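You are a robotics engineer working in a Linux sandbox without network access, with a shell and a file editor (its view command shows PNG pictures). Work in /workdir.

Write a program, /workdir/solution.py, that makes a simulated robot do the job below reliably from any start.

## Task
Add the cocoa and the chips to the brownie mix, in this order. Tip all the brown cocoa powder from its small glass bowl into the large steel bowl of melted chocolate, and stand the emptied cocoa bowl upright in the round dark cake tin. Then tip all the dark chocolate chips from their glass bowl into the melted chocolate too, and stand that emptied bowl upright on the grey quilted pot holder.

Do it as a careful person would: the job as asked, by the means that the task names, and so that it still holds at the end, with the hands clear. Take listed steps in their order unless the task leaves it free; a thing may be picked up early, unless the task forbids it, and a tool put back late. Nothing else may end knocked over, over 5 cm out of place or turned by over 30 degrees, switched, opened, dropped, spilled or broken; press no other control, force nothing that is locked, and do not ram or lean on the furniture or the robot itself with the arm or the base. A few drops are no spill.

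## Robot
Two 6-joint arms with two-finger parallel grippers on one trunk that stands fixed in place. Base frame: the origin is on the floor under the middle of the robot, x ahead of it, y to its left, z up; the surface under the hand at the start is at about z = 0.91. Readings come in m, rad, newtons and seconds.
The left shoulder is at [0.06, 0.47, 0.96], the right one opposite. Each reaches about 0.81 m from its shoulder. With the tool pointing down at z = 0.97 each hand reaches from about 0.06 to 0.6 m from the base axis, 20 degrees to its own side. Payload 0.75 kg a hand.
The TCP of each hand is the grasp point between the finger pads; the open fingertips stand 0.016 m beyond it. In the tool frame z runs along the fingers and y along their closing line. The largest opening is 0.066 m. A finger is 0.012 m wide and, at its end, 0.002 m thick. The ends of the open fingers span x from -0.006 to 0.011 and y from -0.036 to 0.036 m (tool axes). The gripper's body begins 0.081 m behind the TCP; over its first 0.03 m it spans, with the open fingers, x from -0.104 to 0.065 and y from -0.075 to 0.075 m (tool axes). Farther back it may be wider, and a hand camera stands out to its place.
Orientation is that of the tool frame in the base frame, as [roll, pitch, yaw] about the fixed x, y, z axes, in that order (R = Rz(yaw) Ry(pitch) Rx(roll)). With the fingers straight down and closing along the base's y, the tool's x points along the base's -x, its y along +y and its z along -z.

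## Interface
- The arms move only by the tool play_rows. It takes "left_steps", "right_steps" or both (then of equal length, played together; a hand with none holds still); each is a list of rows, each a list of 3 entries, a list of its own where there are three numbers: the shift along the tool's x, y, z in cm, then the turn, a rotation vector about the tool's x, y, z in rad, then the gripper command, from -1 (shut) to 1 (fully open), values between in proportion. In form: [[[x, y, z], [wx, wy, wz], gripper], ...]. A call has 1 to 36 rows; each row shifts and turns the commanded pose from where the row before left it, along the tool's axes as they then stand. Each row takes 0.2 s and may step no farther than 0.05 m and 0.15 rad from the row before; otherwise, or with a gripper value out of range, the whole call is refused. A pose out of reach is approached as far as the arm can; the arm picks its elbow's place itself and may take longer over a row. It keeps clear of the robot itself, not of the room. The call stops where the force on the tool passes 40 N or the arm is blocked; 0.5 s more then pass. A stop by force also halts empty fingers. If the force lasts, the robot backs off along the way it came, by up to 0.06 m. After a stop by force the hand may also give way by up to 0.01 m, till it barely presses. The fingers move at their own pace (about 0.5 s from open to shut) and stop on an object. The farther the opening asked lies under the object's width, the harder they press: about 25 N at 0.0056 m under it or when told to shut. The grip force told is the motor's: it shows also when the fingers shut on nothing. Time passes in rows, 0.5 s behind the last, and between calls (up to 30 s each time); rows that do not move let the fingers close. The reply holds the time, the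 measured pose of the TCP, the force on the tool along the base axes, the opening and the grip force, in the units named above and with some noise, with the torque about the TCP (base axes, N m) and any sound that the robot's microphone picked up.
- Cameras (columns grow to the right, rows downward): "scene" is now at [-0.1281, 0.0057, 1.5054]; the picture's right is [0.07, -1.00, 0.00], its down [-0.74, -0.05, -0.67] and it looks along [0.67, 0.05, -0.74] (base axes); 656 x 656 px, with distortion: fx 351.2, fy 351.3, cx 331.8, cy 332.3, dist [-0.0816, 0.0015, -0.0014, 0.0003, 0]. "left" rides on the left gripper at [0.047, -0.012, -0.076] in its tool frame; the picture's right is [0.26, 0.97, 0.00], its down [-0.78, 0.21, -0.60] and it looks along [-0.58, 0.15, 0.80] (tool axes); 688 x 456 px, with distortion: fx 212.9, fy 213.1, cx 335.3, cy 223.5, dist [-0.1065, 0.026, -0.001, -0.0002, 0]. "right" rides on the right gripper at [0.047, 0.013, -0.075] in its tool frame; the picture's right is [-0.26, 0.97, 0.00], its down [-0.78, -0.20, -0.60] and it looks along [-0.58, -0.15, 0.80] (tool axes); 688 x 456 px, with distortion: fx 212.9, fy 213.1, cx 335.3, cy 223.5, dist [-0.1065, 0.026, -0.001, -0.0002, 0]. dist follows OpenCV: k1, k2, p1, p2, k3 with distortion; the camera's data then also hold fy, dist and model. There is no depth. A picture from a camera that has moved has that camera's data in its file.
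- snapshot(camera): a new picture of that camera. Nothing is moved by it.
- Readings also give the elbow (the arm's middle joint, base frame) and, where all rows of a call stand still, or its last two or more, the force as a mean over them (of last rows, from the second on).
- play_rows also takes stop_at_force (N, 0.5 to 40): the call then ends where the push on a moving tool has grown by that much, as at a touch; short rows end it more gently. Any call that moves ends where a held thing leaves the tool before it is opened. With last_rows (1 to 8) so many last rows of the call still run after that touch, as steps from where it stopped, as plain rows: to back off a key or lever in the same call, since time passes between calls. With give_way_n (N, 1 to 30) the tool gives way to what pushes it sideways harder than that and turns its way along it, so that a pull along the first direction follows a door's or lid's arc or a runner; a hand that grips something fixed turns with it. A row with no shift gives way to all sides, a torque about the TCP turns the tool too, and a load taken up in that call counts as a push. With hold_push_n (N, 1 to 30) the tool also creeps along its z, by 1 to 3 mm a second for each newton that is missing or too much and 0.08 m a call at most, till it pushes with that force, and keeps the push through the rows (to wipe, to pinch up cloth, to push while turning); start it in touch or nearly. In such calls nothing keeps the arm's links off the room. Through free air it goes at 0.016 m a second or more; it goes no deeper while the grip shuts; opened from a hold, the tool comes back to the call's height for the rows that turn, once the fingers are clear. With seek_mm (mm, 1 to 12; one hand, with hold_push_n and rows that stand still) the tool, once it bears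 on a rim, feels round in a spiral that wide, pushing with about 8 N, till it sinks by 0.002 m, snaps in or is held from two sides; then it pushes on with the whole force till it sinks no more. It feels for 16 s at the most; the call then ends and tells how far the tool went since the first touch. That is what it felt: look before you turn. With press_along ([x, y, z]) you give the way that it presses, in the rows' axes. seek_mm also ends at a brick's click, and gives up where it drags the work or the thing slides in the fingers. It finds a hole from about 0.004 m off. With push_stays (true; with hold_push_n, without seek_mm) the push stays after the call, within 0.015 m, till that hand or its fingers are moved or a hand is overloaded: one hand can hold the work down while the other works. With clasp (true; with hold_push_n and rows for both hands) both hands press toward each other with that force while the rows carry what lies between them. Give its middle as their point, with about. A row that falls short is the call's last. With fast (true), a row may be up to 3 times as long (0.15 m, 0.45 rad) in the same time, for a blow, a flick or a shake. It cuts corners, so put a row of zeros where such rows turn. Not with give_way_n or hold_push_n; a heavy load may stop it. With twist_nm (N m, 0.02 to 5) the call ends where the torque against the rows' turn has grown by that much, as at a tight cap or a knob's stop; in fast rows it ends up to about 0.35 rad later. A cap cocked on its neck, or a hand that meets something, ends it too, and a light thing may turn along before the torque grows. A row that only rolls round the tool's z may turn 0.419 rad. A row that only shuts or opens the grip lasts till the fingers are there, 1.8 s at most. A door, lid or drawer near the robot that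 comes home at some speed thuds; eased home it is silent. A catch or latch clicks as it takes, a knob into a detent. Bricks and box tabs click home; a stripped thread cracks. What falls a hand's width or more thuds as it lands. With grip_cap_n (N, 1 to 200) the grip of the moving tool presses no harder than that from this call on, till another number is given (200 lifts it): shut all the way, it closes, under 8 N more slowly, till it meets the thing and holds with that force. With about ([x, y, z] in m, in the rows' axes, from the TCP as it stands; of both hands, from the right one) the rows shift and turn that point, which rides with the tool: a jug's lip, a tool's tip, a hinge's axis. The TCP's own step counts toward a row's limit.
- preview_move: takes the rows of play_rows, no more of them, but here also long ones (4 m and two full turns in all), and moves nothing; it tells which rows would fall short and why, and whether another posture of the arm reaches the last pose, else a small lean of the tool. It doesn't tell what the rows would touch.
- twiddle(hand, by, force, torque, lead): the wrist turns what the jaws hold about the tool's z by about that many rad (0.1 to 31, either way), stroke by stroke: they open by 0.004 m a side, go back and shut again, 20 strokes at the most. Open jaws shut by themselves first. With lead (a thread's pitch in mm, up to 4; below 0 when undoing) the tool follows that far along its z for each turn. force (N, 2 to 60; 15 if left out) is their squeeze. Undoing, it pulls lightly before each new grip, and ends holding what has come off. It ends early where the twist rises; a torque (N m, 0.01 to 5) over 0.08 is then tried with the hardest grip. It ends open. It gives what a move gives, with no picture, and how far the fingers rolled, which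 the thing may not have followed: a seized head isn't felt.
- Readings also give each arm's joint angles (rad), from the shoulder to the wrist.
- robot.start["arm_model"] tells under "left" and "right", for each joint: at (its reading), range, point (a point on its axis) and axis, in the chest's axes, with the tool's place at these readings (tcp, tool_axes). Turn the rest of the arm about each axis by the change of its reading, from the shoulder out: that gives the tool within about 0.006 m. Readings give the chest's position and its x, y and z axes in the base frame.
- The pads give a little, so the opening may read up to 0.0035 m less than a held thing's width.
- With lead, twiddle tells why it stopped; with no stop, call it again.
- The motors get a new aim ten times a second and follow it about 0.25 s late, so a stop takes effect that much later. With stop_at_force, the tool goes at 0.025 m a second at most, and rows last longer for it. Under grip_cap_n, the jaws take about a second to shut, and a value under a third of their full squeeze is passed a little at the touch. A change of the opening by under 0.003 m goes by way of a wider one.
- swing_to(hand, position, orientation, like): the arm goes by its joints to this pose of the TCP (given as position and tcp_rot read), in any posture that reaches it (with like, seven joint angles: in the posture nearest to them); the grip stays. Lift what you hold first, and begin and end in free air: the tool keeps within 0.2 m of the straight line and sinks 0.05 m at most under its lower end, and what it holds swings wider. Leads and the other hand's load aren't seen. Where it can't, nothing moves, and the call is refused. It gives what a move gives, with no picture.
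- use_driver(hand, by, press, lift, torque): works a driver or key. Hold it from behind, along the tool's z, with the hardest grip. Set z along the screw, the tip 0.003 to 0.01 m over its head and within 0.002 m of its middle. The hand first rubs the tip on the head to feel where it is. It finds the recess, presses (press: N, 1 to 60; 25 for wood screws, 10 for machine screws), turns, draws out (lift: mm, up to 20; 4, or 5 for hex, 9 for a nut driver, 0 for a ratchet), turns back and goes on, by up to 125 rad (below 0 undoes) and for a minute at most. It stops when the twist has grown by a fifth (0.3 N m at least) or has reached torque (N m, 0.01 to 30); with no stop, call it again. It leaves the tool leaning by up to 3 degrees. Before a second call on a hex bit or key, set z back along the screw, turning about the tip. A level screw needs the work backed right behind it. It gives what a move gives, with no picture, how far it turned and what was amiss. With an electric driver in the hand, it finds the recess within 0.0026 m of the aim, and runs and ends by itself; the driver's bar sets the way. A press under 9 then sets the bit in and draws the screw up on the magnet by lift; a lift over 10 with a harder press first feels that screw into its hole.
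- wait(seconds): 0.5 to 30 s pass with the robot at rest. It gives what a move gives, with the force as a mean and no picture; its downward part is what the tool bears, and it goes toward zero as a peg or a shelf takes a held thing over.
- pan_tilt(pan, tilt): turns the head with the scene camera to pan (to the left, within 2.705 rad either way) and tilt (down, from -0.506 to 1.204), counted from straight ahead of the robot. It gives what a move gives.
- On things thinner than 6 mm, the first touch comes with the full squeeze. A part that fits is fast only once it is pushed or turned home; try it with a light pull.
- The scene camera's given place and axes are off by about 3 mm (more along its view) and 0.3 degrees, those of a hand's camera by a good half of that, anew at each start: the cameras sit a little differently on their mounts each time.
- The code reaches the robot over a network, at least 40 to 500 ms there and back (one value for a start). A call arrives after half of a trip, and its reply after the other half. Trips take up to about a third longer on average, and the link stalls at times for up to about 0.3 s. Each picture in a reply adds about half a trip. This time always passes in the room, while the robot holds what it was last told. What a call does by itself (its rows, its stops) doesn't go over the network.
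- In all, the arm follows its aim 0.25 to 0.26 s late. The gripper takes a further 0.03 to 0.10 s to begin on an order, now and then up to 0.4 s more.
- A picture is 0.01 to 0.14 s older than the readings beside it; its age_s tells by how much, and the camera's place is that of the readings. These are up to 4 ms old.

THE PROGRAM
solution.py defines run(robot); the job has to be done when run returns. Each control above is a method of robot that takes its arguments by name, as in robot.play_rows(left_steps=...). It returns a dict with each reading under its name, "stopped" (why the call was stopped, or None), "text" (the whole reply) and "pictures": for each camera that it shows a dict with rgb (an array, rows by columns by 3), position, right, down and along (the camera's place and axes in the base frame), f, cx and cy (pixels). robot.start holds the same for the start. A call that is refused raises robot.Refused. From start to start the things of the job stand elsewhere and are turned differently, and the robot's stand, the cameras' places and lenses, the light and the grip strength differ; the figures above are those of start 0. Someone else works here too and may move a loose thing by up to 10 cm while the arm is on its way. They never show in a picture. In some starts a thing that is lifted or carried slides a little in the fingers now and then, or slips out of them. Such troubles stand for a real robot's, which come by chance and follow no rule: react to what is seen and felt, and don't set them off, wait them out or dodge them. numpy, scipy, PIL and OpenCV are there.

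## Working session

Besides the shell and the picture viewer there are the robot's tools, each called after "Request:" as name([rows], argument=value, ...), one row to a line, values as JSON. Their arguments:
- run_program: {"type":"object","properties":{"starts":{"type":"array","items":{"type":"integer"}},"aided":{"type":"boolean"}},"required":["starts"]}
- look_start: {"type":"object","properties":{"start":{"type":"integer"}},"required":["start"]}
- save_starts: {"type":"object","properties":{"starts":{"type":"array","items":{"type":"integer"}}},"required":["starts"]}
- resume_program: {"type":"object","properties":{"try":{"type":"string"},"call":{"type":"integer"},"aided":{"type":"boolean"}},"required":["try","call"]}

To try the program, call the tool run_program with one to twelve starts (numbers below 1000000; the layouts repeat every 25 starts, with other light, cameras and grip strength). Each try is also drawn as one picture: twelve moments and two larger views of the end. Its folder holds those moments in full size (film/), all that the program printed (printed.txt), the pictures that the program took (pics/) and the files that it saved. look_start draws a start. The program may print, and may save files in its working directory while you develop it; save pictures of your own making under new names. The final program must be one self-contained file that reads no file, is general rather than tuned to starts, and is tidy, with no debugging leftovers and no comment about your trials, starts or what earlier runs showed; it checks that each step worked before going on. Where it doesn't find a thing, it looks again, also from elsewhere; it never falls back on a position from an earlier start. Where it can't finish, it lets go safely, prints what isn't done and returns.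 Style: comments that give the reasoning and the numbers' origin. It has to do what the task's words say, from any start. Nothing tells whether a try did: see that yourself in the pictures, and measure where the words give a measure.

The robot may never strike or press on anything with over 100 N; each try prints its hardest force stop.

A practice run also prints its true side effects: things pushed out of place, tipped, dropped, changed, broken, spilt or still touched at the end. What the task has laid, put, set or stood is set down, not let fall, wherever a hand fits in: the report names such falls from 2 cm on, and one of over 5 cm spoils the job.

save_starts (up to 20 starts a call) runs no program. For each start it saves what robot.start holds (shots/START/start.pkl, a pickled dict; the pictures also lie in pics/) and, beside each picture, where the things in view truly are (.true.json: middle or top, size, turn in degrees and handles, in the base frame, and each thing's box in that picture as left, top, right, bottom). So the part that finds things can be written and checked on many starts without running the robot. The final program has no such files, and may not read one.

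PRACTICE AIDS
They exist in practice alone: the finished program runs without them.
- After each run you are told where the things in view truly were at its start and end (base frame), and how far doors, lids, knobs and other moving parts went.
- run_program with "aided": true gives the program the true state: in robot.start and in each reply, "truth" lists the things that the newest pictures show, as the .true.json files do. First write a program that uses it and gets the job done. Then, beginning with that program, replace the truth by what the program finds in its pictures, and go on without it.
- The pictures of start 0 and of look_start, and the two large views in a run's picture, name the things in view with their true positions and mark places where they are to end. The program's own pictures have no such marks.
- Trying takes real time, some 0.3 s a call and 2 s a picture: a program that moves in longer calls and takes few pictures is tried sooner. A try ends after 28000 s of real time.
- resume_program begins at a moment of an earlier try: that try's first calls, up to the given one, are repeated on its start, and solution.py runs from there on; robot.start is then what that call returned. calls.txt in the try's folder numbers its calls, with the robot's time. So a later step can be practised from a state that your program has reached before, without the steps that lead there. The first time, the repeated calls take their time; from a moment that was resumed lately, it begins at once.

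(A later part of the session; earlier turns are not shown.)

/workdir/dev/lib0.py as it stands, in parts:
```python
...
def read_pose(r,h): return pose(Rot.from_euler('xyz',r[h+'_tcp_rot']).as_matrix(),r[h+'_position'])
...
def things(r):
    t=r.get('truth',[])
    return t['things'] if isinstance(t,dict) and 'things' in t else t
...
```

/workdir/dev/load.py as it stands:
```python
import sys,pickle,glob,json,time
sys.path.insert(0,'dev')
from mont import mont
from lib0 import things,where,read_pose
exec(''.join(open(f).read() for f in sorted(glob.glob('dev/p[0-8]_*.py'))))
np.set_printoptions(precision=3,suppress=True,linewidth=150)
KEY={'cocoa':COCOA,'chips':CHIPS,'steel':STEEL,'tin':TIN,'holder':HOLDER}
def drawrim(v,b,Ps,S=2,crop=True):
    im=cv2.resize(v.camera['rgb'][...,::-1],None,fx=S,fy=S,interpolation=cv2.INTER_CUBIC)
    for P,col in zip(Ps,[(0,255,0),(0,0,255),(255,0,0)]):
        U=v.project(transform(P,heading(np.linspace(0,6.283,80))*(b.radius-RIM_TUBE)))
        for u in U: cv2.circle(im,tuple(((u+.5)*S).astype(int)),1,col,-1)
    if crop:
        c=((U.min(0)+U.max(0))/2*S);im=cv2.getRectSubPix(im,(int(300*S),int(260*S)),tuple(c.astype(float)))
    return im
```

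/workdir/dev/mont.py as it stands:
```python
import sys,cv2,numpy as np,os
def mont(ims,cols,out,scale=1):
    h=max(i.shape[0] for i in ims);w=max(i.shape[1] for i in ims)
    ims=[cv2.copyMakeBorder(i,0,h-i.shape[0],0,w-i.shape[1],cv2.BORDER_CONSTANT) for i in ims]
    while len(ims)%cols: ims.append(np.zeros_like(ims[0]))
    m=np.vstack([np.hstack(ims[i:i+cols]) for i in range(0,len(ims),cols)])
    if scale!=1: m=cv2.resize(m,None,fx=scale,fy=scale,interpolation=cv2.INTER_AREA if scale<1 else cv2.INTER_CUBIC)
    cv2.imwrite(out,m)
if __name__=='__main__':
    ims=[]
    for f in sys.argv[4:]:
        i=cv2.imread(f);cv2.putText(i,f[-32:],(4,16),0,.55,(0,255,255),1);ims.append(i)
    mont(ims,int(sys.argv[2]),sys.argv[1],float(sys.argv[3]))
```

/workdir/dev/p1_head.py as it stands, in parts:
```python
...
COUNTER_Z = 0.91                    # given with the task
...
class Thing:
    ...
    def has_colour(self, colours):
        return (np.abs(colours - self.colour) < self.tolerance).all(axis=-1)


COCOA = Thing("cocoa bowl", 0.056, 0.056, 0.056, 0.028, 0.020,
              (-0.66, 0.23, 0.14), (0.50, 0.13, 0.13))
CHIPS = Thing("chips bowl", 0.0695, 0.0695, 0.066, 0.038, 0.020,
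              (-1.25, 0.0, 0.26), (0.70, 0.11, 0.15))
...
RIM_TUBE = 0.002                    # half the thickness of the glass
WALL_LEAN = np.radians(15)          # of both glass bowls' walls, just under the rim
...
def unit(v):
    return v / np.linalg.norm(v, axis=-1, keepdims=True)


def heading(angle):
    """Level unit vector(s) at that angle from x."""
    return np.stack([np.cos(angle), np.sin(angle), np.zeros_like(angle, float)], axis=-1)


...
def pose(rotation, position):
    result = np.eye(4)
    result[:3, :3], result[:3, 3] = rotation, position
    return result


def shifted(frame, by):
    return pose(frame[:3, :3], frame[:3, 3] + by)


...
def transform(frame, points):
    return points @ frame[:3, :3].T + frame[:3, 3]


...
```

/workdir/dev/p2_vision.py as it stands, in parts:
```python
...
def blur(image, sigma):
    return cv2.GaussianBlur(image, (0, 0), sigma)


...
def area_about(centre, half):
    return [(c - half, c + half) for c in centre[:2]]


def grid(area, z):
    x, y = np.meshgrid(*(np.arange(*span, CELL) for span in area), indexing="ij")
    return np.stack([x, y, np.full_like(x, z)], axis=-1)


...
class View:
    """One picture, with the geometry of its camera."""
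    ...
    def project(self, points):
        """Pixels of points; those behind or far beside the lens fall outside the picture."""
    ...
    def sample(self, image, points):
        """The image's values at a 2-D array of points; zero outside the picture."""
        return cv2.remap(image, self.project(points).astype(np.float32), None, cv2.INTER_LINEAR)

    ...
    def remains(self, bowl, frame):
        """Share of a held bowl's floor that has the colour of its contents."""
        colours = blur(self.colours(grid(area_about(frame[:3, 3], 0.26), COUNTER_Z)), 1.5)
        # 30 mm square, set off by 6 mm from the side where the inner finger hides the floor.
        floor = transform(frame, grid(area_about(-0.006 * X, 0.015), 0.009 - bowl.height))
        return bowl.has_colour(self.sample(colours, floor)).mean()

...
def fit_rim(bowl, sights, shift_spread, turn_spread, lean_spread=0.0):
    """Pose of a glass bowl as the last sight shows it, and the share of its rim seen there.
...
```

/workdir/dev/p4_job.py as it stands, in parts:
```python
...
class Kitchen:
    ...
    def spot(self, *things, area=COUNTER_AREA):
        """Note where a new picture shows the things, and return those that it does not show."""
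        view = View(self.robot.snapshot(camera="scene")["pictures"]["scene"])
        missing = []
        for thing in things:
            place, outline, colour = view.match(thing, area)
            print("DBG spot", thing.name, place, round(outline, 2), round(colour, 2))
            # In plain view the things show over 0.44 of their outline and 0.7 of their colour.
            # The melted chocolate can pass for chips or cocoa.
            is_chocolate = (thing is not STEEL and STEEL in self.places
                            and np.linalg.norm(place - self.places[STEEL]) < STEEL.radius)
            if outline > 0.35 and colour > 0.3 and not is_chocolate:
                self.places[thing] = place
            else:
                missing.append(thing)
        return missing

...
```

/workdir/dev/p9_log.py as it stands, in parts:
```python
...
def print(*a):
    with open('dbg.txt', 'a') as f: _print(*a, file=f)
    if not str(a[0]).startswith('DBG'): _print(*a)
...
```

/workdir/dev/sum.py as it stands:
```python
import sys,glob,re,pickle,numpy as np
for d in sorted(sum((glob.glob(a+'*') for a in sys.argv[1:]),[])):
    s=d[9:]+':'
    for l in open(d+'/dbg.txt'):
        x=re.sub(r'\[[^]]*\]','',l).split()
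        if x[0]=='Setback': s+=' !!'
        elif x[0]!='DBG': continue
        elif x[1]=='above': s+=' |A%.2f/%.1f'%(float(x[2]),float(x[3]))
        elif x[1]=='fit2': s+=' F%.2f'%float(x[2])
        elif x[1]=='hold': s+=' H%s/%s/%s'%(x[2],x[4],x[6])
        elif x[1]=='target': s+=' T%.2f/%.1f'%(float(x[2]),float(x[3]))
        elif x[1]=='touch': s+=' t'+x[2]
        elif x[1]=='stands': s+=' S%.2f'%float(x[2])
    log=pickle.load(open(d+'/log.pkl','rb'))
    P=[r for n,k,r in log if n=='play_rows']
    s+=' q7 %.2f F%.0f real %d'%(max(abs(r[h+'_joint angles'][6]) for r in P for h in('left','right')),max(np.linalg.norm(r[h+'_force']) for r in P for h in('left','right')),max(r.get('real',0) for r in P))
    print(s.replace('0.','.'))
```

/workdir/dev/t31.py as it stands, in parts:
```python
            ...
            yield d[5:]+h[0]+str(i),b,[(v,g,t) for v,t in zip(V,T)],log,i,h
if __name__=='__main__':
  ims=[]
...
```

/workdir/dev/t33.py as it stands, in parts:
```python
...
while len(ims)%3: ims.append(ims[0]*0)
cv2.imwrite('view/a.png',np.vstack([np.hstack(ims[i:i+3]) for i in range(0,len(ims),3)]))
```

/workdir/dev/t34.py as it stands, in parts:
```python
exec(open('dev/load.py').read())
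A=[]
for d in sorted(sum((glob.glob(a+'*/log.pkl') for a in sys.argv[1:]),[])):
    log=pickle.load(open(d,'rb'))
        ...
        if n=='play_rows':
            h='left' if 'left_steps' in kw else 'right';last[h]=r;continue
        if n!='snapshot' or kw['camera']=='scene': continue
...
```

Request:
run_program(starts=[38,44,18,41,39,26,8,10], aided=true)

```text
start 38: the program ran to its end; ended at 109 s after 65 calls; force stops 0; side effects: none; picture: runs/027_start38/film.png
truly, at the start (base frame, m): small glass bowl of cocoa middle [0.35, -0.278, 0.938], turned 51.0 degrees; large steel mixing bowl middle [0.49, 0.0, 0.963], turned -90.0 degrees; cake tin top [0.58, -0.26, 0.914], turned -90.0 degrees; glass bowl of chocolate chips middle [0.357, 0.301, 0.943], turned -48.0 degrees; pot holder middle [0.58, 0.27, 0.916], turned -90.0 degrees; cake tin middle [0.58, -0.26, 0.947], turned -90.0 degrees
truly, at the end (base frame, m): small glass bowl of cocoa middle [0.591, -0.267, 0.942], turned 17.0 degrees; large steel mixing bowl middle [0.49, 0.0, 0.963], turned -90.0 degrees; cake tin top [0.58, -0.26, 0.914], turned -90.0 degrees; glass bowl of chocolate chips middle [0.571, 0.283, 0.953], turned -21.0 degrees; pot holder middle [0.58, 0.27, 0.916], turned -90.0 degrees; cake tin middle [0.58, -0.26, 0.947], turned -90.0 degrees
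truly, parts that move: top right bench unit drawer slides from 0 (shut) to 475 (open) mm: 0 at the start, 0 to 0 on the way, 0 at the end; top left bench unit drawer slides from 0 (shut) to 475 (open) mm: 0 at the start, 0 to 0 on the way, 0 at the end

start 44: the program ran to its end; ended at 137 s after 75 calls; force stops 0; side effects: none; picture: runs/027_start44/film.png
truly, at the start (base frame, m): small glass bowl of cocoa middle [0.382, -0.295, 0.938], turned 109.0 degrees; large steel mixing bowl middle [0.54, 0.0, 0.963], turned -90.0 degrees; cake tin top [0.63, -0.26, 0.914], turned -90.0 degrees; glass bowl of chocolate chips middle [0.404, 0.293, 0.943], turned 49.0 degrees; pot holder middle [0.63, 0.27, 0.916], turned -90.0 degrees
truly, at the end (base frame, m): small glass bowl of cocoa middle [0.65, -0.269, 0.942], turned 71.0 degrees; large steel mixing bowl middle [0.54, 0.0, 0.963], turned -90.0 degrees; cake tin top [0.63, -0.26, 0.914], turned -90.0 degrees; glass bowl of chocolate chips middle [0.618, 0.288, 0.953], turned 86.0 degrees; pot holder middle [0.63, 0.27, 0.916], turned -90.0 degrees
truly, parts that move: top right bench unit drawer slides from 0 (shut) to 475 (open) mm: 0 at the start, 0 to 0 on the way, 0 at the end; top left bench unit drawer slides from 0 (shut) to 475 (open) mm: 0 at the start, 0 to 0 on the way, 0 at the end
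Setback with the chips bowl: something is left in the chips bowl

start 18: the program ran to its end; ended at 137 s after 63 calls; force stops 0; side effects: none; picture: runs/027_start18/film.png
truly, at the start (base frame, m): small glass bowl of cocoa middle [0.374, -0.333, 0.938], turned -5.0 degrees; large steel mixing bowl middle [0.508, 0.006, 0.963], turned -177.0 degrees; cake tin top [0.572, -0.275, 0.914], turned -1.0 degrees; glass bowl of chocolate chips middle [0.337, 0.322, 0.943], turned -87.0 degrees; pot holder middle [0.58, 0.27, 0.916], turned -90.0 degrees; cake tin middle [0.572, -0.275, 0.947], turned -1.0 degrees
truly, at the end (base frame, m): small glass bowl of cocoa middle [0.576, -0.258, 0.942], turned -29.0 degrees; large steel mixing bowl middle [0.508, 0.006, 0.963], turned -177.0 degrees; glass bowl of chocolate chips middle [0.566, 0.299, 0.953], turned -46.0 degrees; pot holder middle [0.58, 0.27, 0.916], turned -90.0 degrees; cake tin middle [0.57, -0.275, 0.947], turned 0.0 degrees
truly, parts that move: top right bench unit drawer slides from 0 (shut) to 475 (open) mm: 0 at the start, 0 to 0 on the way, 0 at the end; second right bench unit drawer slides from 0 (shut) to 475 (open) mm: 0 at the start, 0 to 0 on the way, 0 at the end; top left bench unit drawer slides from 0 (shut) to 475 (open) mm: 0 at the start, 0 to 0 on the way, 0 at the end; second left bench unit drawer slides from 0 (shut) to 475 (open) mm: 0 at the start, 0 to 0 on the way, 0 at the end

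start 41: the program ran to its end; ended at 122 s after 69 calls; force stops 0; side effects: none; picture: runs/027_start41/film.png
truly, at the start (base frame, m): small glass bowl of cocoa middle [0.303, -0.241, 0.938], turned -179.0 degrees; large steel mixing bowl middle [0.44, 0.0, 0.963], turned -90.0 degrees; cake tin top [0.53, -0.26, 0.914], turned -90.0 degrees; glass bowl of chocolate chips middle [0.308, 0.328, 0.943], turned 165.0 degrees; pot holder middle [0.53, 0.27, 0.916], turned -90.0 degrees; cake tin middle [0.53, -0.26, 0.947], turned -90.0 degrees; large glass bowl of sugar middle [0.655, 0.52, 0.963], turned -90.0 degrees; kitchen scale tare button middle [0.544, 0.745, 0.929], slid to -0.0 (shut 0.0, open 0.002); top right bench unit drawer middle [0.467, -0.615, 0.779], slid to 0.0 (shut 0.0, open 0.475); top left bench unit drawer middle [0.467, 0.615, 0.779], slid to 0.0 (shut 0.0, open 0.475)
truly, at the end (base frame, m): small glass bowl of cocoa middle [0.535, -0.261, 0.942], turned 163.0 degrees; large steel mixing bowl middle [0.44, 0.0, 0.963], turned -90.0 degrees; glass bowl of chocolate chips middle [0.527, 0.294, 0.953], turned -166.0 degrees; pot holder middle [0.53, 0.27, 0.916], turned -90.0 degrees; cake tin middle [0.53, -0.26, 0.947], turned -90.0 degrees; large glass bowl of sugar middle [0.655, 0.52, 0.963], turned -90.0 degrees; top left bench unit drawer middle [0.467, 0.615, 0.779], slid to 0.0 (shut 0.0, open 0.475); top right bench unit drawer middle [0.467, -0.615, 0.779], slid to 0.0 (shut 0.0, open 0.475)
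truly, parts that move: kitchen scale tare button slides from 0 (shut) to 2 (open) mm: -0 at the start, -0 to -0 on the way, -0 at the end; top right bench unit drawer slides from 0 (shut) to 475 (open) mm: 0 at the start, 0 to 0 on the way, 0 at the end; top left bench unit drawer slides from 0 (shut) to 475 (open) mm: 0 at the start, 0 to 0 on the way, 0 at the end; right bench cupboard door turns from 0 (shut) to 108 (open) degrees: 0 at the start, 0 to 0 on the way, 0 at the end; second left bench unit drawer slides from 0 (shut) to 475 (open) mm: 0 at the start, 0 to 0 on the way, 0 at the end

start 39: the program ran to its end; ended at 261 s after 147 calls; force stops 0; side effects: none; picture: runs/027_start39/film.png
truly, at the start (base frame, m): small glass bowl of cocoa middle [0.343, -0.319, 0.938], turned 3.0 degrees; large steel mixing bowl middle [0.49, -0.05, 0.963], turned -90.0 degrees; cake tin top [0.58, -0.31, 0.914], turned -90.0 degrees; glass bowl of chocolate chips middle [0.367, 0.212, 0.943], turned 116.0 degrees; pot holder middle [0.58, 0.22, 0.916], turned -90.0 degrees; cake tin middle [0.58, -0.31, 0.947], turned -90.0 degrees; kitchen scale tare button middle [0.594, 0.695, 0.929], slid to -0.0 (shut 0.0, open 0.002); top left bench unit drawer middle [0.517, 0.565, 0.779], slid to 0.0 (shut 0.0, open 0.475)
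truly, at the end (base frame, m): small glass bowl of cocoa middle [0.598, -0.322, 0.942], turned -43.0 degrees; large steel mixing bowl middle [0.49, -0.05, 0.963], turned -90.0 degrees; cake tin top [0.58, -0.31, 0.914], turned -90.0 degrees; glass bowl of chocolate chips middle [0.556, 0.234, 0.953], turned 137.0 degrees; pot holder middle [0.58, 0.22, 0.916], turned -90.0 degrees; cake tin middle [0.58, -0.31, 0.947], turned -90.0 degrees; kitchen scale tare button middle [0.594, 0.695, 0.929], slid to -0.0 (shut 0.0, open 0.002); top left bench unit drawer middle [0.517, 0.565, 0.779], slid to 0.0 (shut 0.0, open 0.475)
truly, parts that move: kitchen scale tare button slides from 0 (shut) to 2 (open) mm: -0 at the start, -0 to -0 on the way, -0 at the end; top left bench unit drawer slides from 0 (shut) to 475 (open) mm: 0 at the start, 0 to 0 on the way, 0 at the end; top right bench unit drawer slides from 0 (shut) to 475 (open) mm: 0 at the start, 0 to 0 on the way, 0 at the end; left bench cupboard door turns from 0 (shut) to 108 (open) degrees: 0 at the start, 0 to 0 on the way, 0 at the end
Setback with the chips bowl: something is left in the chips bowl
Setback with the chips bowl: something is left in the chips bowl
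Setback with the chips bowl: something is left in the chips bowl
Setback with the chips bowl: something is left in the chips bowl
Setback with the chips bowl: something is left in the chips bowl
Setback with the chips bowl: something is left in the chips bowl
Setback with the chips bowl: something is left in the chips bowl

start 26: the program ran to its end; ended at 114 s after 63 calls; force stops 0; side effects: none; picture: runs/027_start26/film.png
truly, at the start (base frame, m): small glass bowl of cocoa middle [0.404, -0.306, 0.938], turned -159.0 degrees; large steel mixing bowl middle [0.54, 0.0, 0.963], turned -90.0 degrees; cake tin top [0.63, -0.26, 0.914], turned -90.0 degrees; glass bowl of chocolate chips middle [0.416, 0.304, 0.943], turned 54.0 degrees; pot holder middle [0.63, 0.27, 0.916], turned -90.0 degrees; cake tin middle [0.63, -0.26, 0.947], turned -90.0 degrees
truly, at the end (base frame, m): small glass bowl of cocoa middle [0.643, -0.279, 0.942], turned 165.0 degrees; large steel mixing bowl middle [0.54, 0.0, 0.963], turned -90.0 degrees; cake tin top [0.629, -0.261, 0.914], turned -90.0 degrees; glass bowl of chocolate chips middle [0.613, 0.285, 0.953], turned 89.0 degrees; pot holder middle [0.63, 0.27, 0.916], turned -90.0 degrees; cake tin middle [0.629, -0.261, 0.947], turned -90.0 degrees
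truly, parts that move: top right bench unit drawer slides from 0 (shut) to 475 (open) mm: 0 at the start, 0 to 0 on the way, 0 at the end; top left bench unit drawer slides from 0 (shut) to 475 (open) mm: 0 at the start, 0 to 0 on the way, 0 at the end

start 8: the program ran to its end; ended at 123 s after 63 calls; force stops 0; side effects: none; picture: runs/027_start8/film.png
truly, at the start (base frame, m): small glass bowl of cocoa middle [0.368, -0.327, 0.938], turned -93.0 degrees; large steel mixing bowl middle [0.49, -0.05, 0.963], turned -90.0 degrees; cake tin top [0.606, -0.32, 0.914], turned 180.0 degrees; glass bowl of chocolate chips middle [0.342, 0.25, 0.943], turned 109.0 degrees; pot holder middle [0.58, 0.22, 0.916], turned -90.0 degrees; cake tin middle [0.606, -0.32, 0.947], turned 180.0 degrees; top left bench unit drawer middle [0.517, 0.565, 0.779], slid to 0.0 (shut 0.0, open 0.475)
truly, at the end (base frame, m): small glass bowl of cocoa middle [0.618, -0.315, 0.942], turned -123.0 degrees; large steel mixing bowl middle [0.49, -0.05, 0.963], turned -90.0 degrees; cake tin top [0.606, -0.32, 0.914], turned 180.0 degrees; glass bowl of chocolate chips middle [0.567, 0.241, 0.953], turned 135.0 degrees; pot holder middle [0.58, 0.22, 0.916], turned -90.0 degrees; cake tin middle [0.606, -0.32, 0.947], turned 180.0 degrees; top left bench unit drawer middle [0.517, 0.565, 0.779], slid to 0.0 (shut 0.0, open 0.475)
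truly, parts that move: top left bench unit drawer slides from 0 (shut) to 475 (open) mm: 0 at the start, 0 to 0 on the way, 0 at the end; top right bench unit drawer slides from 0 (shut) to 475 (open) mm: 0 at the start, 0 to 0 on the way, 0 at the end; second left bench unit drawer slides from 0 (shut) to 475 (open) mm: 0 at the start, 0 to 0 on the way, 0 at the end

start 10: the program ran to its end; ended at 122 s after 64 calls; force stops 0; side effects: none; picture: runs/027_start10/film.png
truly, at the start (base frame, m): small glass bowl of cocoa middle [0.293, -0.249, 0.938], turned -150.0 degrees; large steel mixing bowl middle [0.44, 0.0, 0.963], turned -90.0 degrees; cake tin top [0.53, -0.26, 0.914], turned -90.0 degrees; glass bowl of chocolate chips middle [0.303, 0.26, 0.943], turned -28.0 degrees; pot holder middle [0.53, 0.27, 0.916], turned -90.0 degrees; cake tin middle [0.53, -0.26, 0.947], turned -90.0 degrees; large glass bowl of sugar middle [0.655, 0.52, 0.963], turned -90.0 degrees; kitchen scale tare button middle [0.544, 0.745, 0.929], slid to -0.0 (shut 0.0, open 0.002); top left bench unit drawer middle [0.467, 0.615, 0.779], slid to 0.0 (shut 0.0, open 0.475); top right bench unit drawer middle [0.467, -0.615, 0.779], slid to 0.0 (shut 0.0, open 0.475)
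truly, at the end (base frame, m): small glass bowl of cocoa middle [0.525, -0.27, 0.942], turned -176.0 degrees; large steel mixing bowl middle [0.44, 0.0, 0.963], turned -90.0 degrees; glass bowl of chocolate chips middle [0.519, 0.28, 0.953], turned 1.0 degrees; pot holder middle [0.53, 0.27, 0.916], turned -90.0 degrees; cake tin middle [0.523, -0.265, 0.947], turned -91.0 degrees; large glass bowl of sugar middle [0.655, 0.52, 0.963], turned -90.0 degrees; kitchen scale tare button middle [0.544, 0.745, 0.929], slid to -0.0 (shut 0.0, open 0.002); top left bench unit drawer middle [0.467, 0.615, 0.779], slid to 0.0 (shut 0.0, open 0.475); top right bench unit drawer middle [0.467, -0.615, 0.779], slid to 0.0 (shut 0.0, open 0.475)
truly, parts that move: kitchen scale tare button slides from 0 (shut) to 2 (open) mm: -0 at the start, -0 to -0 on the way, -0 at the end; top left bench unit drawer slides from 0 (shut) to 475 (open) mm: 0 at the start, 0 to 0 on the way, 0 at the end; top right bench unit drawer slides from 0 (shut) to 475 (open) mm: 0 at the start, 0 to 0 on the way, 0 at the end; right bench cupboard door turns from 0 (shut) to 108 (open) degrees: 0 at the start, 0 to 0 on the way, 0 at the end
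```

```bash
cd /workdir; python3 dev/sum.py runs/027
cat > dev/t35.py <<'E'
exec(open('dev/load.py').read())
def inhand(pats):
    """pictures with a held bowl, roughly upright"""
    for d in sorted(sum((glob.glob(a+'*/log.pkl') for a in pats),[])):
        log=pickle.load(open(d,'rb'));last={};poured={'left':0,'right':0}
        for i,(n,kw,r) in enumerate(log):
            if n=='play_rows':
                h='left' if 'left_steps' in kw else 'right';last[h]=r
                if read_pose(r,h)[2,2]>-.05: poured[h]=1
                continue
            if n!='snapshot' or kw['camera'] not in last: continue
            h=kw['camera'];T=read_pose(last[h],h)
            if not .0012<last[h][h+'_width']<.009 or T[2,3]<1.03 or T[2,2]>-.5: continue
            b=COCOA if h=='right' else CHIPS
            o=[o for o in things(r) if b.name[:5] in o['name']]
            c=transform(np.linalg.inv(T),np.array(o[0]['centre']))*1e3 if o else None
            depth=b.height-.039 if int(d[5:8])>=27 else .013
            along=-np.cos(WALL_LEAN)*Z-np.sin(WALL_LEAN)*X;across=(1 if h=='right' else -1)*Y
            pinch=pose(np.column_stack([across,np.cross(along,across),along]),(b.radius-RIM_TUBE)*X+depth*along)
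            yield d[5:-8]+h[0]+str(i),b,View(r['pictures'][h],1),T,pinch,c,poured[h]
if __name__=='__main__':
  ims=[]
  for name,b,v,T,pinch,c,poured in inhand(sys.argv[1:]):
    if not poured: continue
    F=T@np.linalg.inv(pinch);rem=v.remains(b,F)
    im=cv2.resize(v.camera['rgb'][...,::-1],None,fx=1.3,fy=1.3,interpolation=cv2.INTER_CUBIC)
    g=transform(F, grid(area_about(-0.006 * X, 0.015), 0.009 - b.height));U=v.project(g)
    cv2.polylines(im,[(np.array([U[0,0],U[0,-1],U[-1,-1],U[-1,0]])*1.3).astype(np.int32)],1,(0,255,0))
    im=cv2.getRectSubPix(im,(300,280),tuple(U.mean((0,1))*1.3));cv2.putText(im,name[9:]+' %.2f'%rem,(5,20),0,.6,(0,255,255),2);ims.append(im)
  while len(ims)%6: ims.append(ims[0]*0)
  cv2.imwrite('view/a.png',np.vstack([np.hstack(ims[i:i+6]) for i in range(0,len(ims),6)]))
E
python3 dev/t35.py runs/027
```

```text
start10: |A.58/1.0 F.61 H.4/2/18 H.39/7/21 T.37/.9 t-9 t-9 S.58 |A.59/.6 F.40 H.36/9/26 H.32/11/34 T.37/.8 t11 t6 S.58 q7 1.84 F31 real 167
start18: |A.76/1.0 F.44 H.4/3/15 H.4/7/14 T.44/.8 t-4 t-5 S.50 |A.50/.5 F.41 H.51/12/19 H.36/13/29 T.41/.9 t0 t0 S.55 q7 2.27 F28 real 280
start26: |A.64/1.0 F.60 H.34/4/17 H.44/8/13 T.36/.9 t-6 t-6 S.67 |A.55/.7 F.48 H.41/11/19 H.39/16/15 T.54/.9 t2 t1 S.69 q7 2.23 F31 real 208
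start38: |A.67/1.0 F.60 H.41/5/16 H.44/8/10 T.41/.9 t-2 t-2 S.65 |A.56/.8 F.46 H.31/7/26 H.32/6/24 T.47/.9 t10 t4 t4 S.64 q7 2.08 F30 real 211
start39: |A.59/1.0 F.53 H.47/7/12 H.41/13/4 T.41/.9 t3 t3 S.67 |A.60/.8 F.44 H.33/9/28 H.28/11/38 !! H.29/11/38 !! H.28/10/37 !! H.27/10/37 !! H.27/9/37 !! H.28/9/37 !! H.28/11/38 !! H.29/10/38 T.39/.9 t5 t4 S.58 q7 2.27 F32 real 204
start41: |A.70/1.0 F.51 H.37/13/13 H.4/13/13 T.37/.8 t7 t5 S.63 |A.59/.7 F.38 H.32/8/26 H.28/6/21 T.53/.8 t12 t9 t8 t8 S.72 q7 2.13 F30 real 177
start44: |A.60/1.0 F.52 H.41/5/16 H.4/10/11 T.35/.9 t1 t1 S.62 |A.57/.9 F.44 H.34/6/29 H.34/11/24 !! H.3/8/24 T.58/1.0 t3 t3 S.64 q7 2.25 F29 real 211
start8: |A.73/1.0 F.54 H.39/5/16 H.37/10/11 T.42/.8 t-2 t1 S.61 |A.59/.6 F.45 H.42/5/25 H.37/9/22 T.43/.9 t3 t2 S.68 q7 2.27 F32 real 228
```

View /workdir/view/a.png

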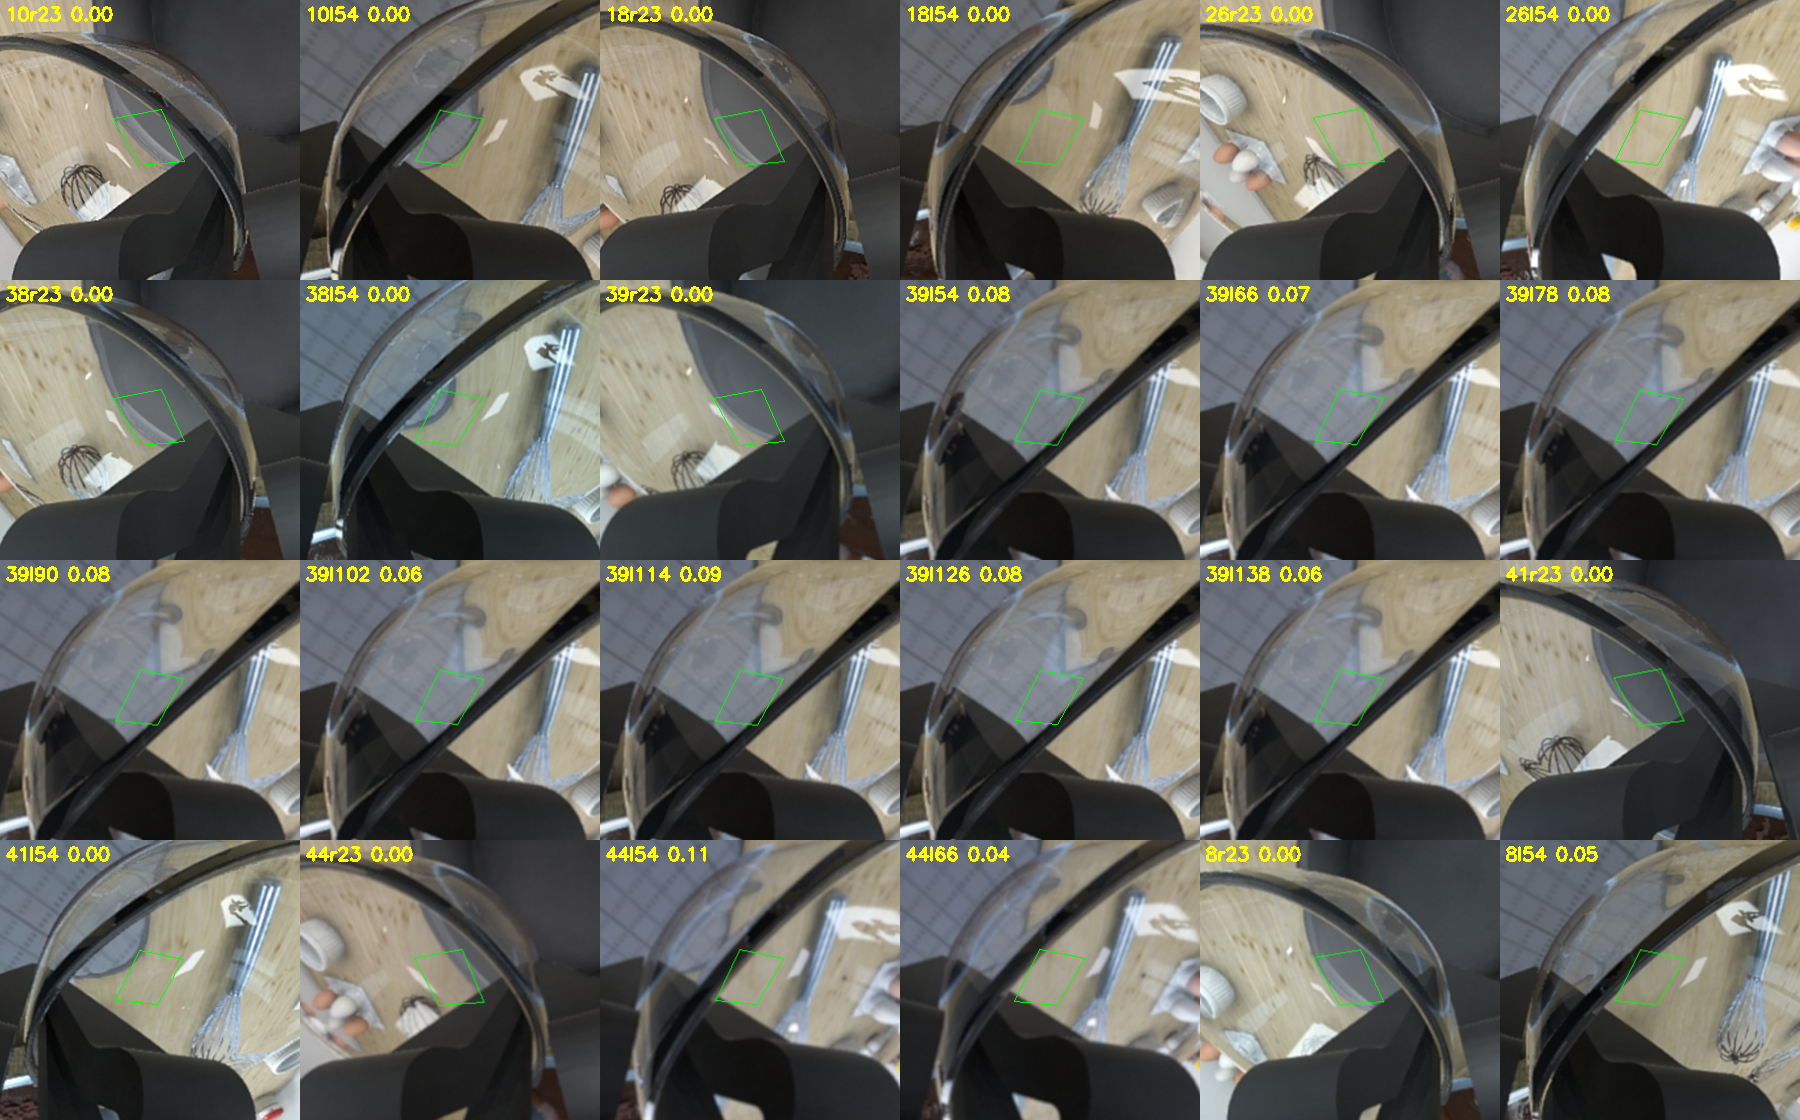

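```bash
cd /workdir && cat > dev/t36.py <<'E'
__name__='x'
exec(open('dev/t35.py').read())
def rem(v,bowl,frame,k):
    colours = blur(v.colours(grid(area_about(frame[:3, 3], 0.26), COUNTER_Z)), 1.5)
    floor = transform(frame, grid(area_about(-0.006 * X, 0.015), 0.009 - bowl.height))
    m=cv2.erode(bowl.has_colour(colours).astype(np.float32),np.ones((k,k)))
    return v.sample(m,floor).mean()
R={}
C=list(inhand(['runs/027','runs/019_start3','runs/018_start26','runs/023_start41','runs/024']))
for name,b,v,T,pinch,c,poured in C:
    R.setdefault((b.name,poured),[]).append([rem(v,b,T@np.linalg.inv(pinch),k) for k in (1,3,5)])
for k in R: print(k,len(R[k]),np.percentile(R[k],[0,50,100],axis=0).T.round(2).tolist())
seen=0
for name,b,v,T,pinch,c,poured in C:
    if name.startswith('027_start39l') and int(name.split('l')[-1])>60: continue
    if not name.startswith('027') and c[2]<(49 if b is CHIPS else 42): continue
    s='%-16s true %s'%(name,c.round())
    F=T@np.linalg.inv(pinch)
    for sl,a in ((0,((0.003, 0.001, 0.004), (0.05, 0.08, 0.03))),(0,((0.003, 0.001, 0.005), (0.05, 0.14, 0.03))),(.02,((0.003, 0.001, 0.005), (0.05, 0.14, 0.03)))):
        rim,sc=fit_rim(b,[(v,shifted(F,sl*T[:3,2]),T)],*a)
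        cc=transform(np.linalg.inv(T)@rim,-(b.height/2-.002)*Z)*1e3
        s+=' | %.2f %s'%(sc,(cc-c).round())
    print(s.replace('. ',' ').replace('.]',']'))
E
python3 dev/t36.py
```

```text
('cocoa bowl', 0) 14 [[0.35, 0.86, 0.99], [0.29, 0.8, 0.98], [0.25, 0.73, 0.97]]
('cocoa bowl', 1) 16 [[0.0, 0.0, 0.0], [0.0, 0.0, 0.0], [0.0, 0.0, 0.0]]
('chips bowl', 0) 14 [[0.55, 0.67, 0.91], [0.34, 0.47, 0.83], [0.17, 0.26, 0.69]]
('chips bowl', 1) 21 [[0.0, 0.03, 0.11], [0.0, 0.0, 0.06], [0.0, 0.0, 0.02]]
018_start26r26   true [  8 -44  54] | 0.43 [-11   1 -12] | 0.43 [-11   0 -11] | 0.42 [-10  -5  -2]
019_start39l51   true [11 57 59] | 0.40 [-14   2 -14] | 0.40 [-14   2 -14] | 0.40 [-12   5  -5]
019_start39l103  true [13 56 58] | 0.36 [-12   1 -13] | 0.37 [-11   4  -9] | 0.38 [-6  2  2]
019_start39l105  true [11 56 59] | 0.37 [ -9   2 -10] | 0.37 [ -9   2 -10] | 0.36 [-9 11 -5]
023_start41r13   true [  2 -42  50] | 0.18 [  5  -7 -22] | 0.36 [-7 -0 -2] | 0.46 [ 3 -5 11]
023_start41r15   true [  1 -47  53] | 0.35 [ -1   8 -13] | 0.34 [ -1   7 -12] | 0.32 [-10   1   1]
024_start38l13   true [ 1 54 57] | 0.24 [  9   4 -20] | 0.30 [ 11   0 -21] | 0.46 [10 -2  9]
027_start10r11   true [  0 -50  16] | 0.40 [0 6 5] | 0.48 [0 5 6] | 0.47 [ 1 -1 14]
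027_start10r23   true [  1 -48  15] | 0.39 [-3  2  1] | 0.39 [-3  2  1] | 0.42 [ 2 -3 14]
027_start10l42   true [ 9 50 27] | 0.36 [-6  4 -3] | 0.35 [-6  4 -3] | 0.38 [-3  6  3]
027_start10l54   true [11 54 32] | 0.32 [-13   2 -23] | 0.32 [-15   3 -21] | 0.26 [-20  -3  16]
027_start18r11   true [  7 -44  22] | 0.40 [-4 -2  0] | 0.39 [-4 -2  0] | 0.44 [-3 -2  1]
027_start18r23   true [  3 -49  19] | 0.40 [3 3 5] | 0.41 [3 2 5] | 0.40 [3 1 7]
027_start18l42   true [-7 65 15] | 0.51 [ 3 -8 14] | 0.51 [ 3 -8 14] | 0.50 [ 3 -8 15]
027_start18l54   true [-2 57 19] | 0.36 [-3 -3 -2] | 0.35 [-3 -2 -1] | 0.34 [ 8 -3 26]
027_start26r11   true [  3 -47  16] | 0.34 [1 2 4] | 0.33 [1 2 4] | 0.33 [ 2 -3 11]
027_start26r23   true [  7 -45  19] | 0.44 [-2 -2  5] | 0.44 [-2 -2  5] | 0.47 [-2 -2  5]
027_start26l42   true [ 3 57 25] | 0.41 [ 1 -1  4] | 0.37 [ -8  -2 -14] | 0.41 [ 1 -1  4]
027_start26l54   true [ 5 55 25] | 0.39 [3 2 8] | 0.38 [4 2 9] | 0.37 [4 1 8]
027_start38r11   true [  2 -47  17] | 0.41 [3 2 4] | 0.41 [3 2 4] | 0.42 [ 3 -3  9]
027_start38r23   true [  3 -46  22] | 0.44 [ 2 -0  5] | 0.45 [ 2 -0  5] | 0.45 [ 2 -0  5]
027_start38l42   true [ 0 55 25] | 0.31 [ 4  1 -1] | 0.36 [ 4  2 -1] | 0.32 [ 7  5 10]
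027_start38l54   true [ 6 57 31] | 0.32 [-2 -0 -9] | 0.35 [-1 -1 -8] | 0.33 [ 3  2 -2]
027_start39r11   true [  3 -49  18] | 0.47 [2 3 8] | 0.44 [3 3 9] | 0.45 [3 3 9]
027_start39r23   true [  6 -45  28] | 0.41 [-1 -2  4] | 0.41 [-1 -2  4] | 0.41 [-1 -2  4]
027_start39l42   true [12 50 22] | 0.33 [-12   3   3] | 0.32 [-9  6 10] | 0.29 [-9  6 13]
027_start39l54   true [10 51 21] | 0.28 [-13   3  -9] | 0.28 [-13   3  -9] | 0.22 [-4  8 10]
027_start41r11   true [  6 -47  20] | 0.37 [2 2 5] | 0.37 [2 2 5] | 0.36 [2 0 6]
027_start41r23   true [  5 -47  19] | 0.40 [3 2 5] | 0.40 [3 2 5] | 0.40 [4 1 6]
027_start41l42   true [ 0 63 30] | 0.32 [-4 -5 -7] | 0.32 [-4 -5 -7] | 0.42 [ 6 -5 12]
027_start41l54   true [ 5 59 33] | 0.28 [ -8  -2 -13] | 0.30 [ -8  -2 -13] | 0.39 [2 2 7]
027_start44r11   true [  4 -47  17] | 0.41 [ 1 -0  4] | 0.40 [1 0 4] | 0.45 [1 1 5]
027_start44r23   true [  6 -48  25] | 0.40 [0 2 2] | 0.41 [1 2 3] | 0.41 [ 3 -0  7]
027_start44l42   true [ 1 57 18] | 0.34 [ 2 -1  5] | 0.34 [ 3 -2  5] | 0.22 [ 7 -2 27]
027_start44l54   true [ 3 54 19] | 0.34 [4 3 9] | 0.39 [ 9  1 17] | 0.27 [11  2 21]
027_start44l66   true [ 4 56 23] | 0.30 [0 0 2] | 0.31 [0 0 2] | 0.29 [ 8  4 17]
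027_start8r11    true [  6 -44  18] | 0.39 [-4 -1  6] | 0.38 [-4 -1  6] | 0.33 [-8 -4  4]
027_start8r23    true [  5 -45  19] | 0.37 [-1  0  9] | 0.37 [-1 -1 10] | 0.36 [-2 -4 11]
027_start8l42    true [-4 56 21] | 0.42 [ 4 -0  3] | 0.43 [ 4 -0  3] | 0.43 [4 0 4]
027_start8l54    true [ 1 57 25] | 0.37 [2 2 1] | 0.38 [2 2 0] | 0.35 [ 6 -2  5]
```

```bash
cd /workdir && cat > dev/t37.py <<'E'
__name__='x'
exec(open('dev/t35.py').read())
def mk(sat,ridge):
  def rim_scores(self, bowl, centres, rotations, pixels):
        spokes = heading(np.linspace(0, 2 * np.pi, 96, endpoint=False))
        outward = spokes @ rotations.transpose(0, 2, 1)
        mouth = rotations[:, None, :, 2]
        points = centres[:, None] + (bowl.radius - RIM_TUBE) * outward
        rays = points - self.position
        wall = outward * np.cos(WALL_LEAN) - mouth * np.sin(WALL_LEAN)
        to_air = unit(np.cross(rays, np.cross(mouth, outward)))
        to_air *= np.sign((wall * rays).sum(axis=-1, keepdims=True))
        step = pixels * np.linalg.norm(rays, axis=-1, keepdims=True) / self.camera["f"]
        image = blur(self.log_rgb[..., 1], 0.6 * pixels)
        air, glass = (self.sample(image, points + to_air * (RIM_TUBE + side * step)) for side in (1, -1))
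        s=np.maximum(np.tanh((air - glass) / sat), 0)*(glass>1.5)
        if ridge:
            far=self.sample(image, points - to_air * (ridge + step))
            s=s*(.3+.7*np.clip((far-glass)/.3,0,1))
        return s.mean(axis=1)
  return rim_scores
C=[x for x in inhand(['runs/027','runs/019_start39','runs/018_start26','runs/023_start41','runs/024'])
   if not(x[0].startswith('027_start39l') and int(x[0].split('l')[-1])>60) and (x[0].startswith('027') or x[5][2]>(49 if x[1] is CHIPS else 42))]
for sat,ridge in eval(sys.argv[1]):
    View.rim_scores=mk(sat,ridge);E=[];Sc=[];D=[]
    for name,b,v,T,pinch,c,poured in C:
        F=T@np.linalg.inv(pinch)
        rim,sc=max((fit_rim(b,[(v,shifted(F,sl*T[:3,2]),T)],(0.003, 0.001, 0.005), (0.05, 0.12, 0.03)) for sl in (0,.012,.024)),key=lambda x:x[1])
        E.append(transform(np.linalg.inv(T)@rim,-(b.height/2-.002)*Z)*1e3-c);Sc.append(sc);D.append(-(np.linalg.inv(rim)@T)[2,3]*1e3)
    E=np.array(E);print(sat,ridge,'std',E.std(0).round(1),'score',np.percentile(Sc,[0,50]).round(2),'\n ez',' '.join('%.0f'%z for z in E[:,2]),'\n depth',' '.join('%.0f'%z for z in D))
E
python3 dev/t37.py "[(.35,0),(.35,.006)]" > /tmp/a.txt & python3 dev/t37.py "[(.9,0),(.9,.006)]"; wait; cat /tmp/a.txt
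```

```text
0.9 0 std [5.5 2.7 6.3] score [0.14 0.23] 
 ez -3 -14 7 -10 12 13 10 11 11 -4 -6 2 5 15 1 5 5 4 8 5 5 -0 -2 8 4 3 -8 4 6 13 7 7 6 10 8 2 6 11 4 3 
 depth -14 2 -21 -5 -24 -27 -15 9 11 28 21 13 14 18 25 16 13 19 15 15 10 25 17 12 5 28 36 14 12 3 0 14 7 24 24 23 15 9 24 20
0.9 0.006 std [5.3 3.  6.9] score [0.11 0.19] 
 ez -15 -11 -7 -5 12 13 10 12 12 -2 -6 2 2 14 18 6 8 5 7 8 5 -1 -4 9 4 4 -2 5 6 11 7 6 7 6 9 2 4 10 5 0 
 depth 7 -2 -8 -10 -23 -28 -12 8 10 27 22 13 17 20 12 15 9 19 17 12 10 25 19 11 5 27 33 13 12 6 1 15 6 28 25 24 16 9 24 23
0.35 0 std [5.2 3.3 6.1] score [0.28 0.41] 
 ez -11 -14 9 -5 10 10 8 14 11 3 -1 0 7 15 1 5 5 4 8 4 5 -1 1 8 4 4 -9 5 6 13 7 5 9 5 9 3 6 11 4 0 
 depth -4 2 -22 -14 -21 -25 -12 6 12 17 19 15 12 19 26 16 13 19 15 17 10 25 12 12 5 27 38 13 12 3 1 17 4 29 24 23 16 7 25 23
0.35 0.006 std [5.1 3.2 7.1] score [0.21 0.33] 
 ez -13 -15 7 9 12 -1 10 12 13 -3 -5 2 5 14 21 5 7 5 9 3 5 -1 -7 8 5 3 -8 6 6 10 7 10 9 2 9 2 6 10 5 0 
 depth 4 3 -21 -24 -23 -10 -12 8 10 27 21 13 13 19 8 16 10 18 15 18 9 25 22 13 4 28 36 12 13 7 1 11 3 30 24 23 16 9 24 23
```

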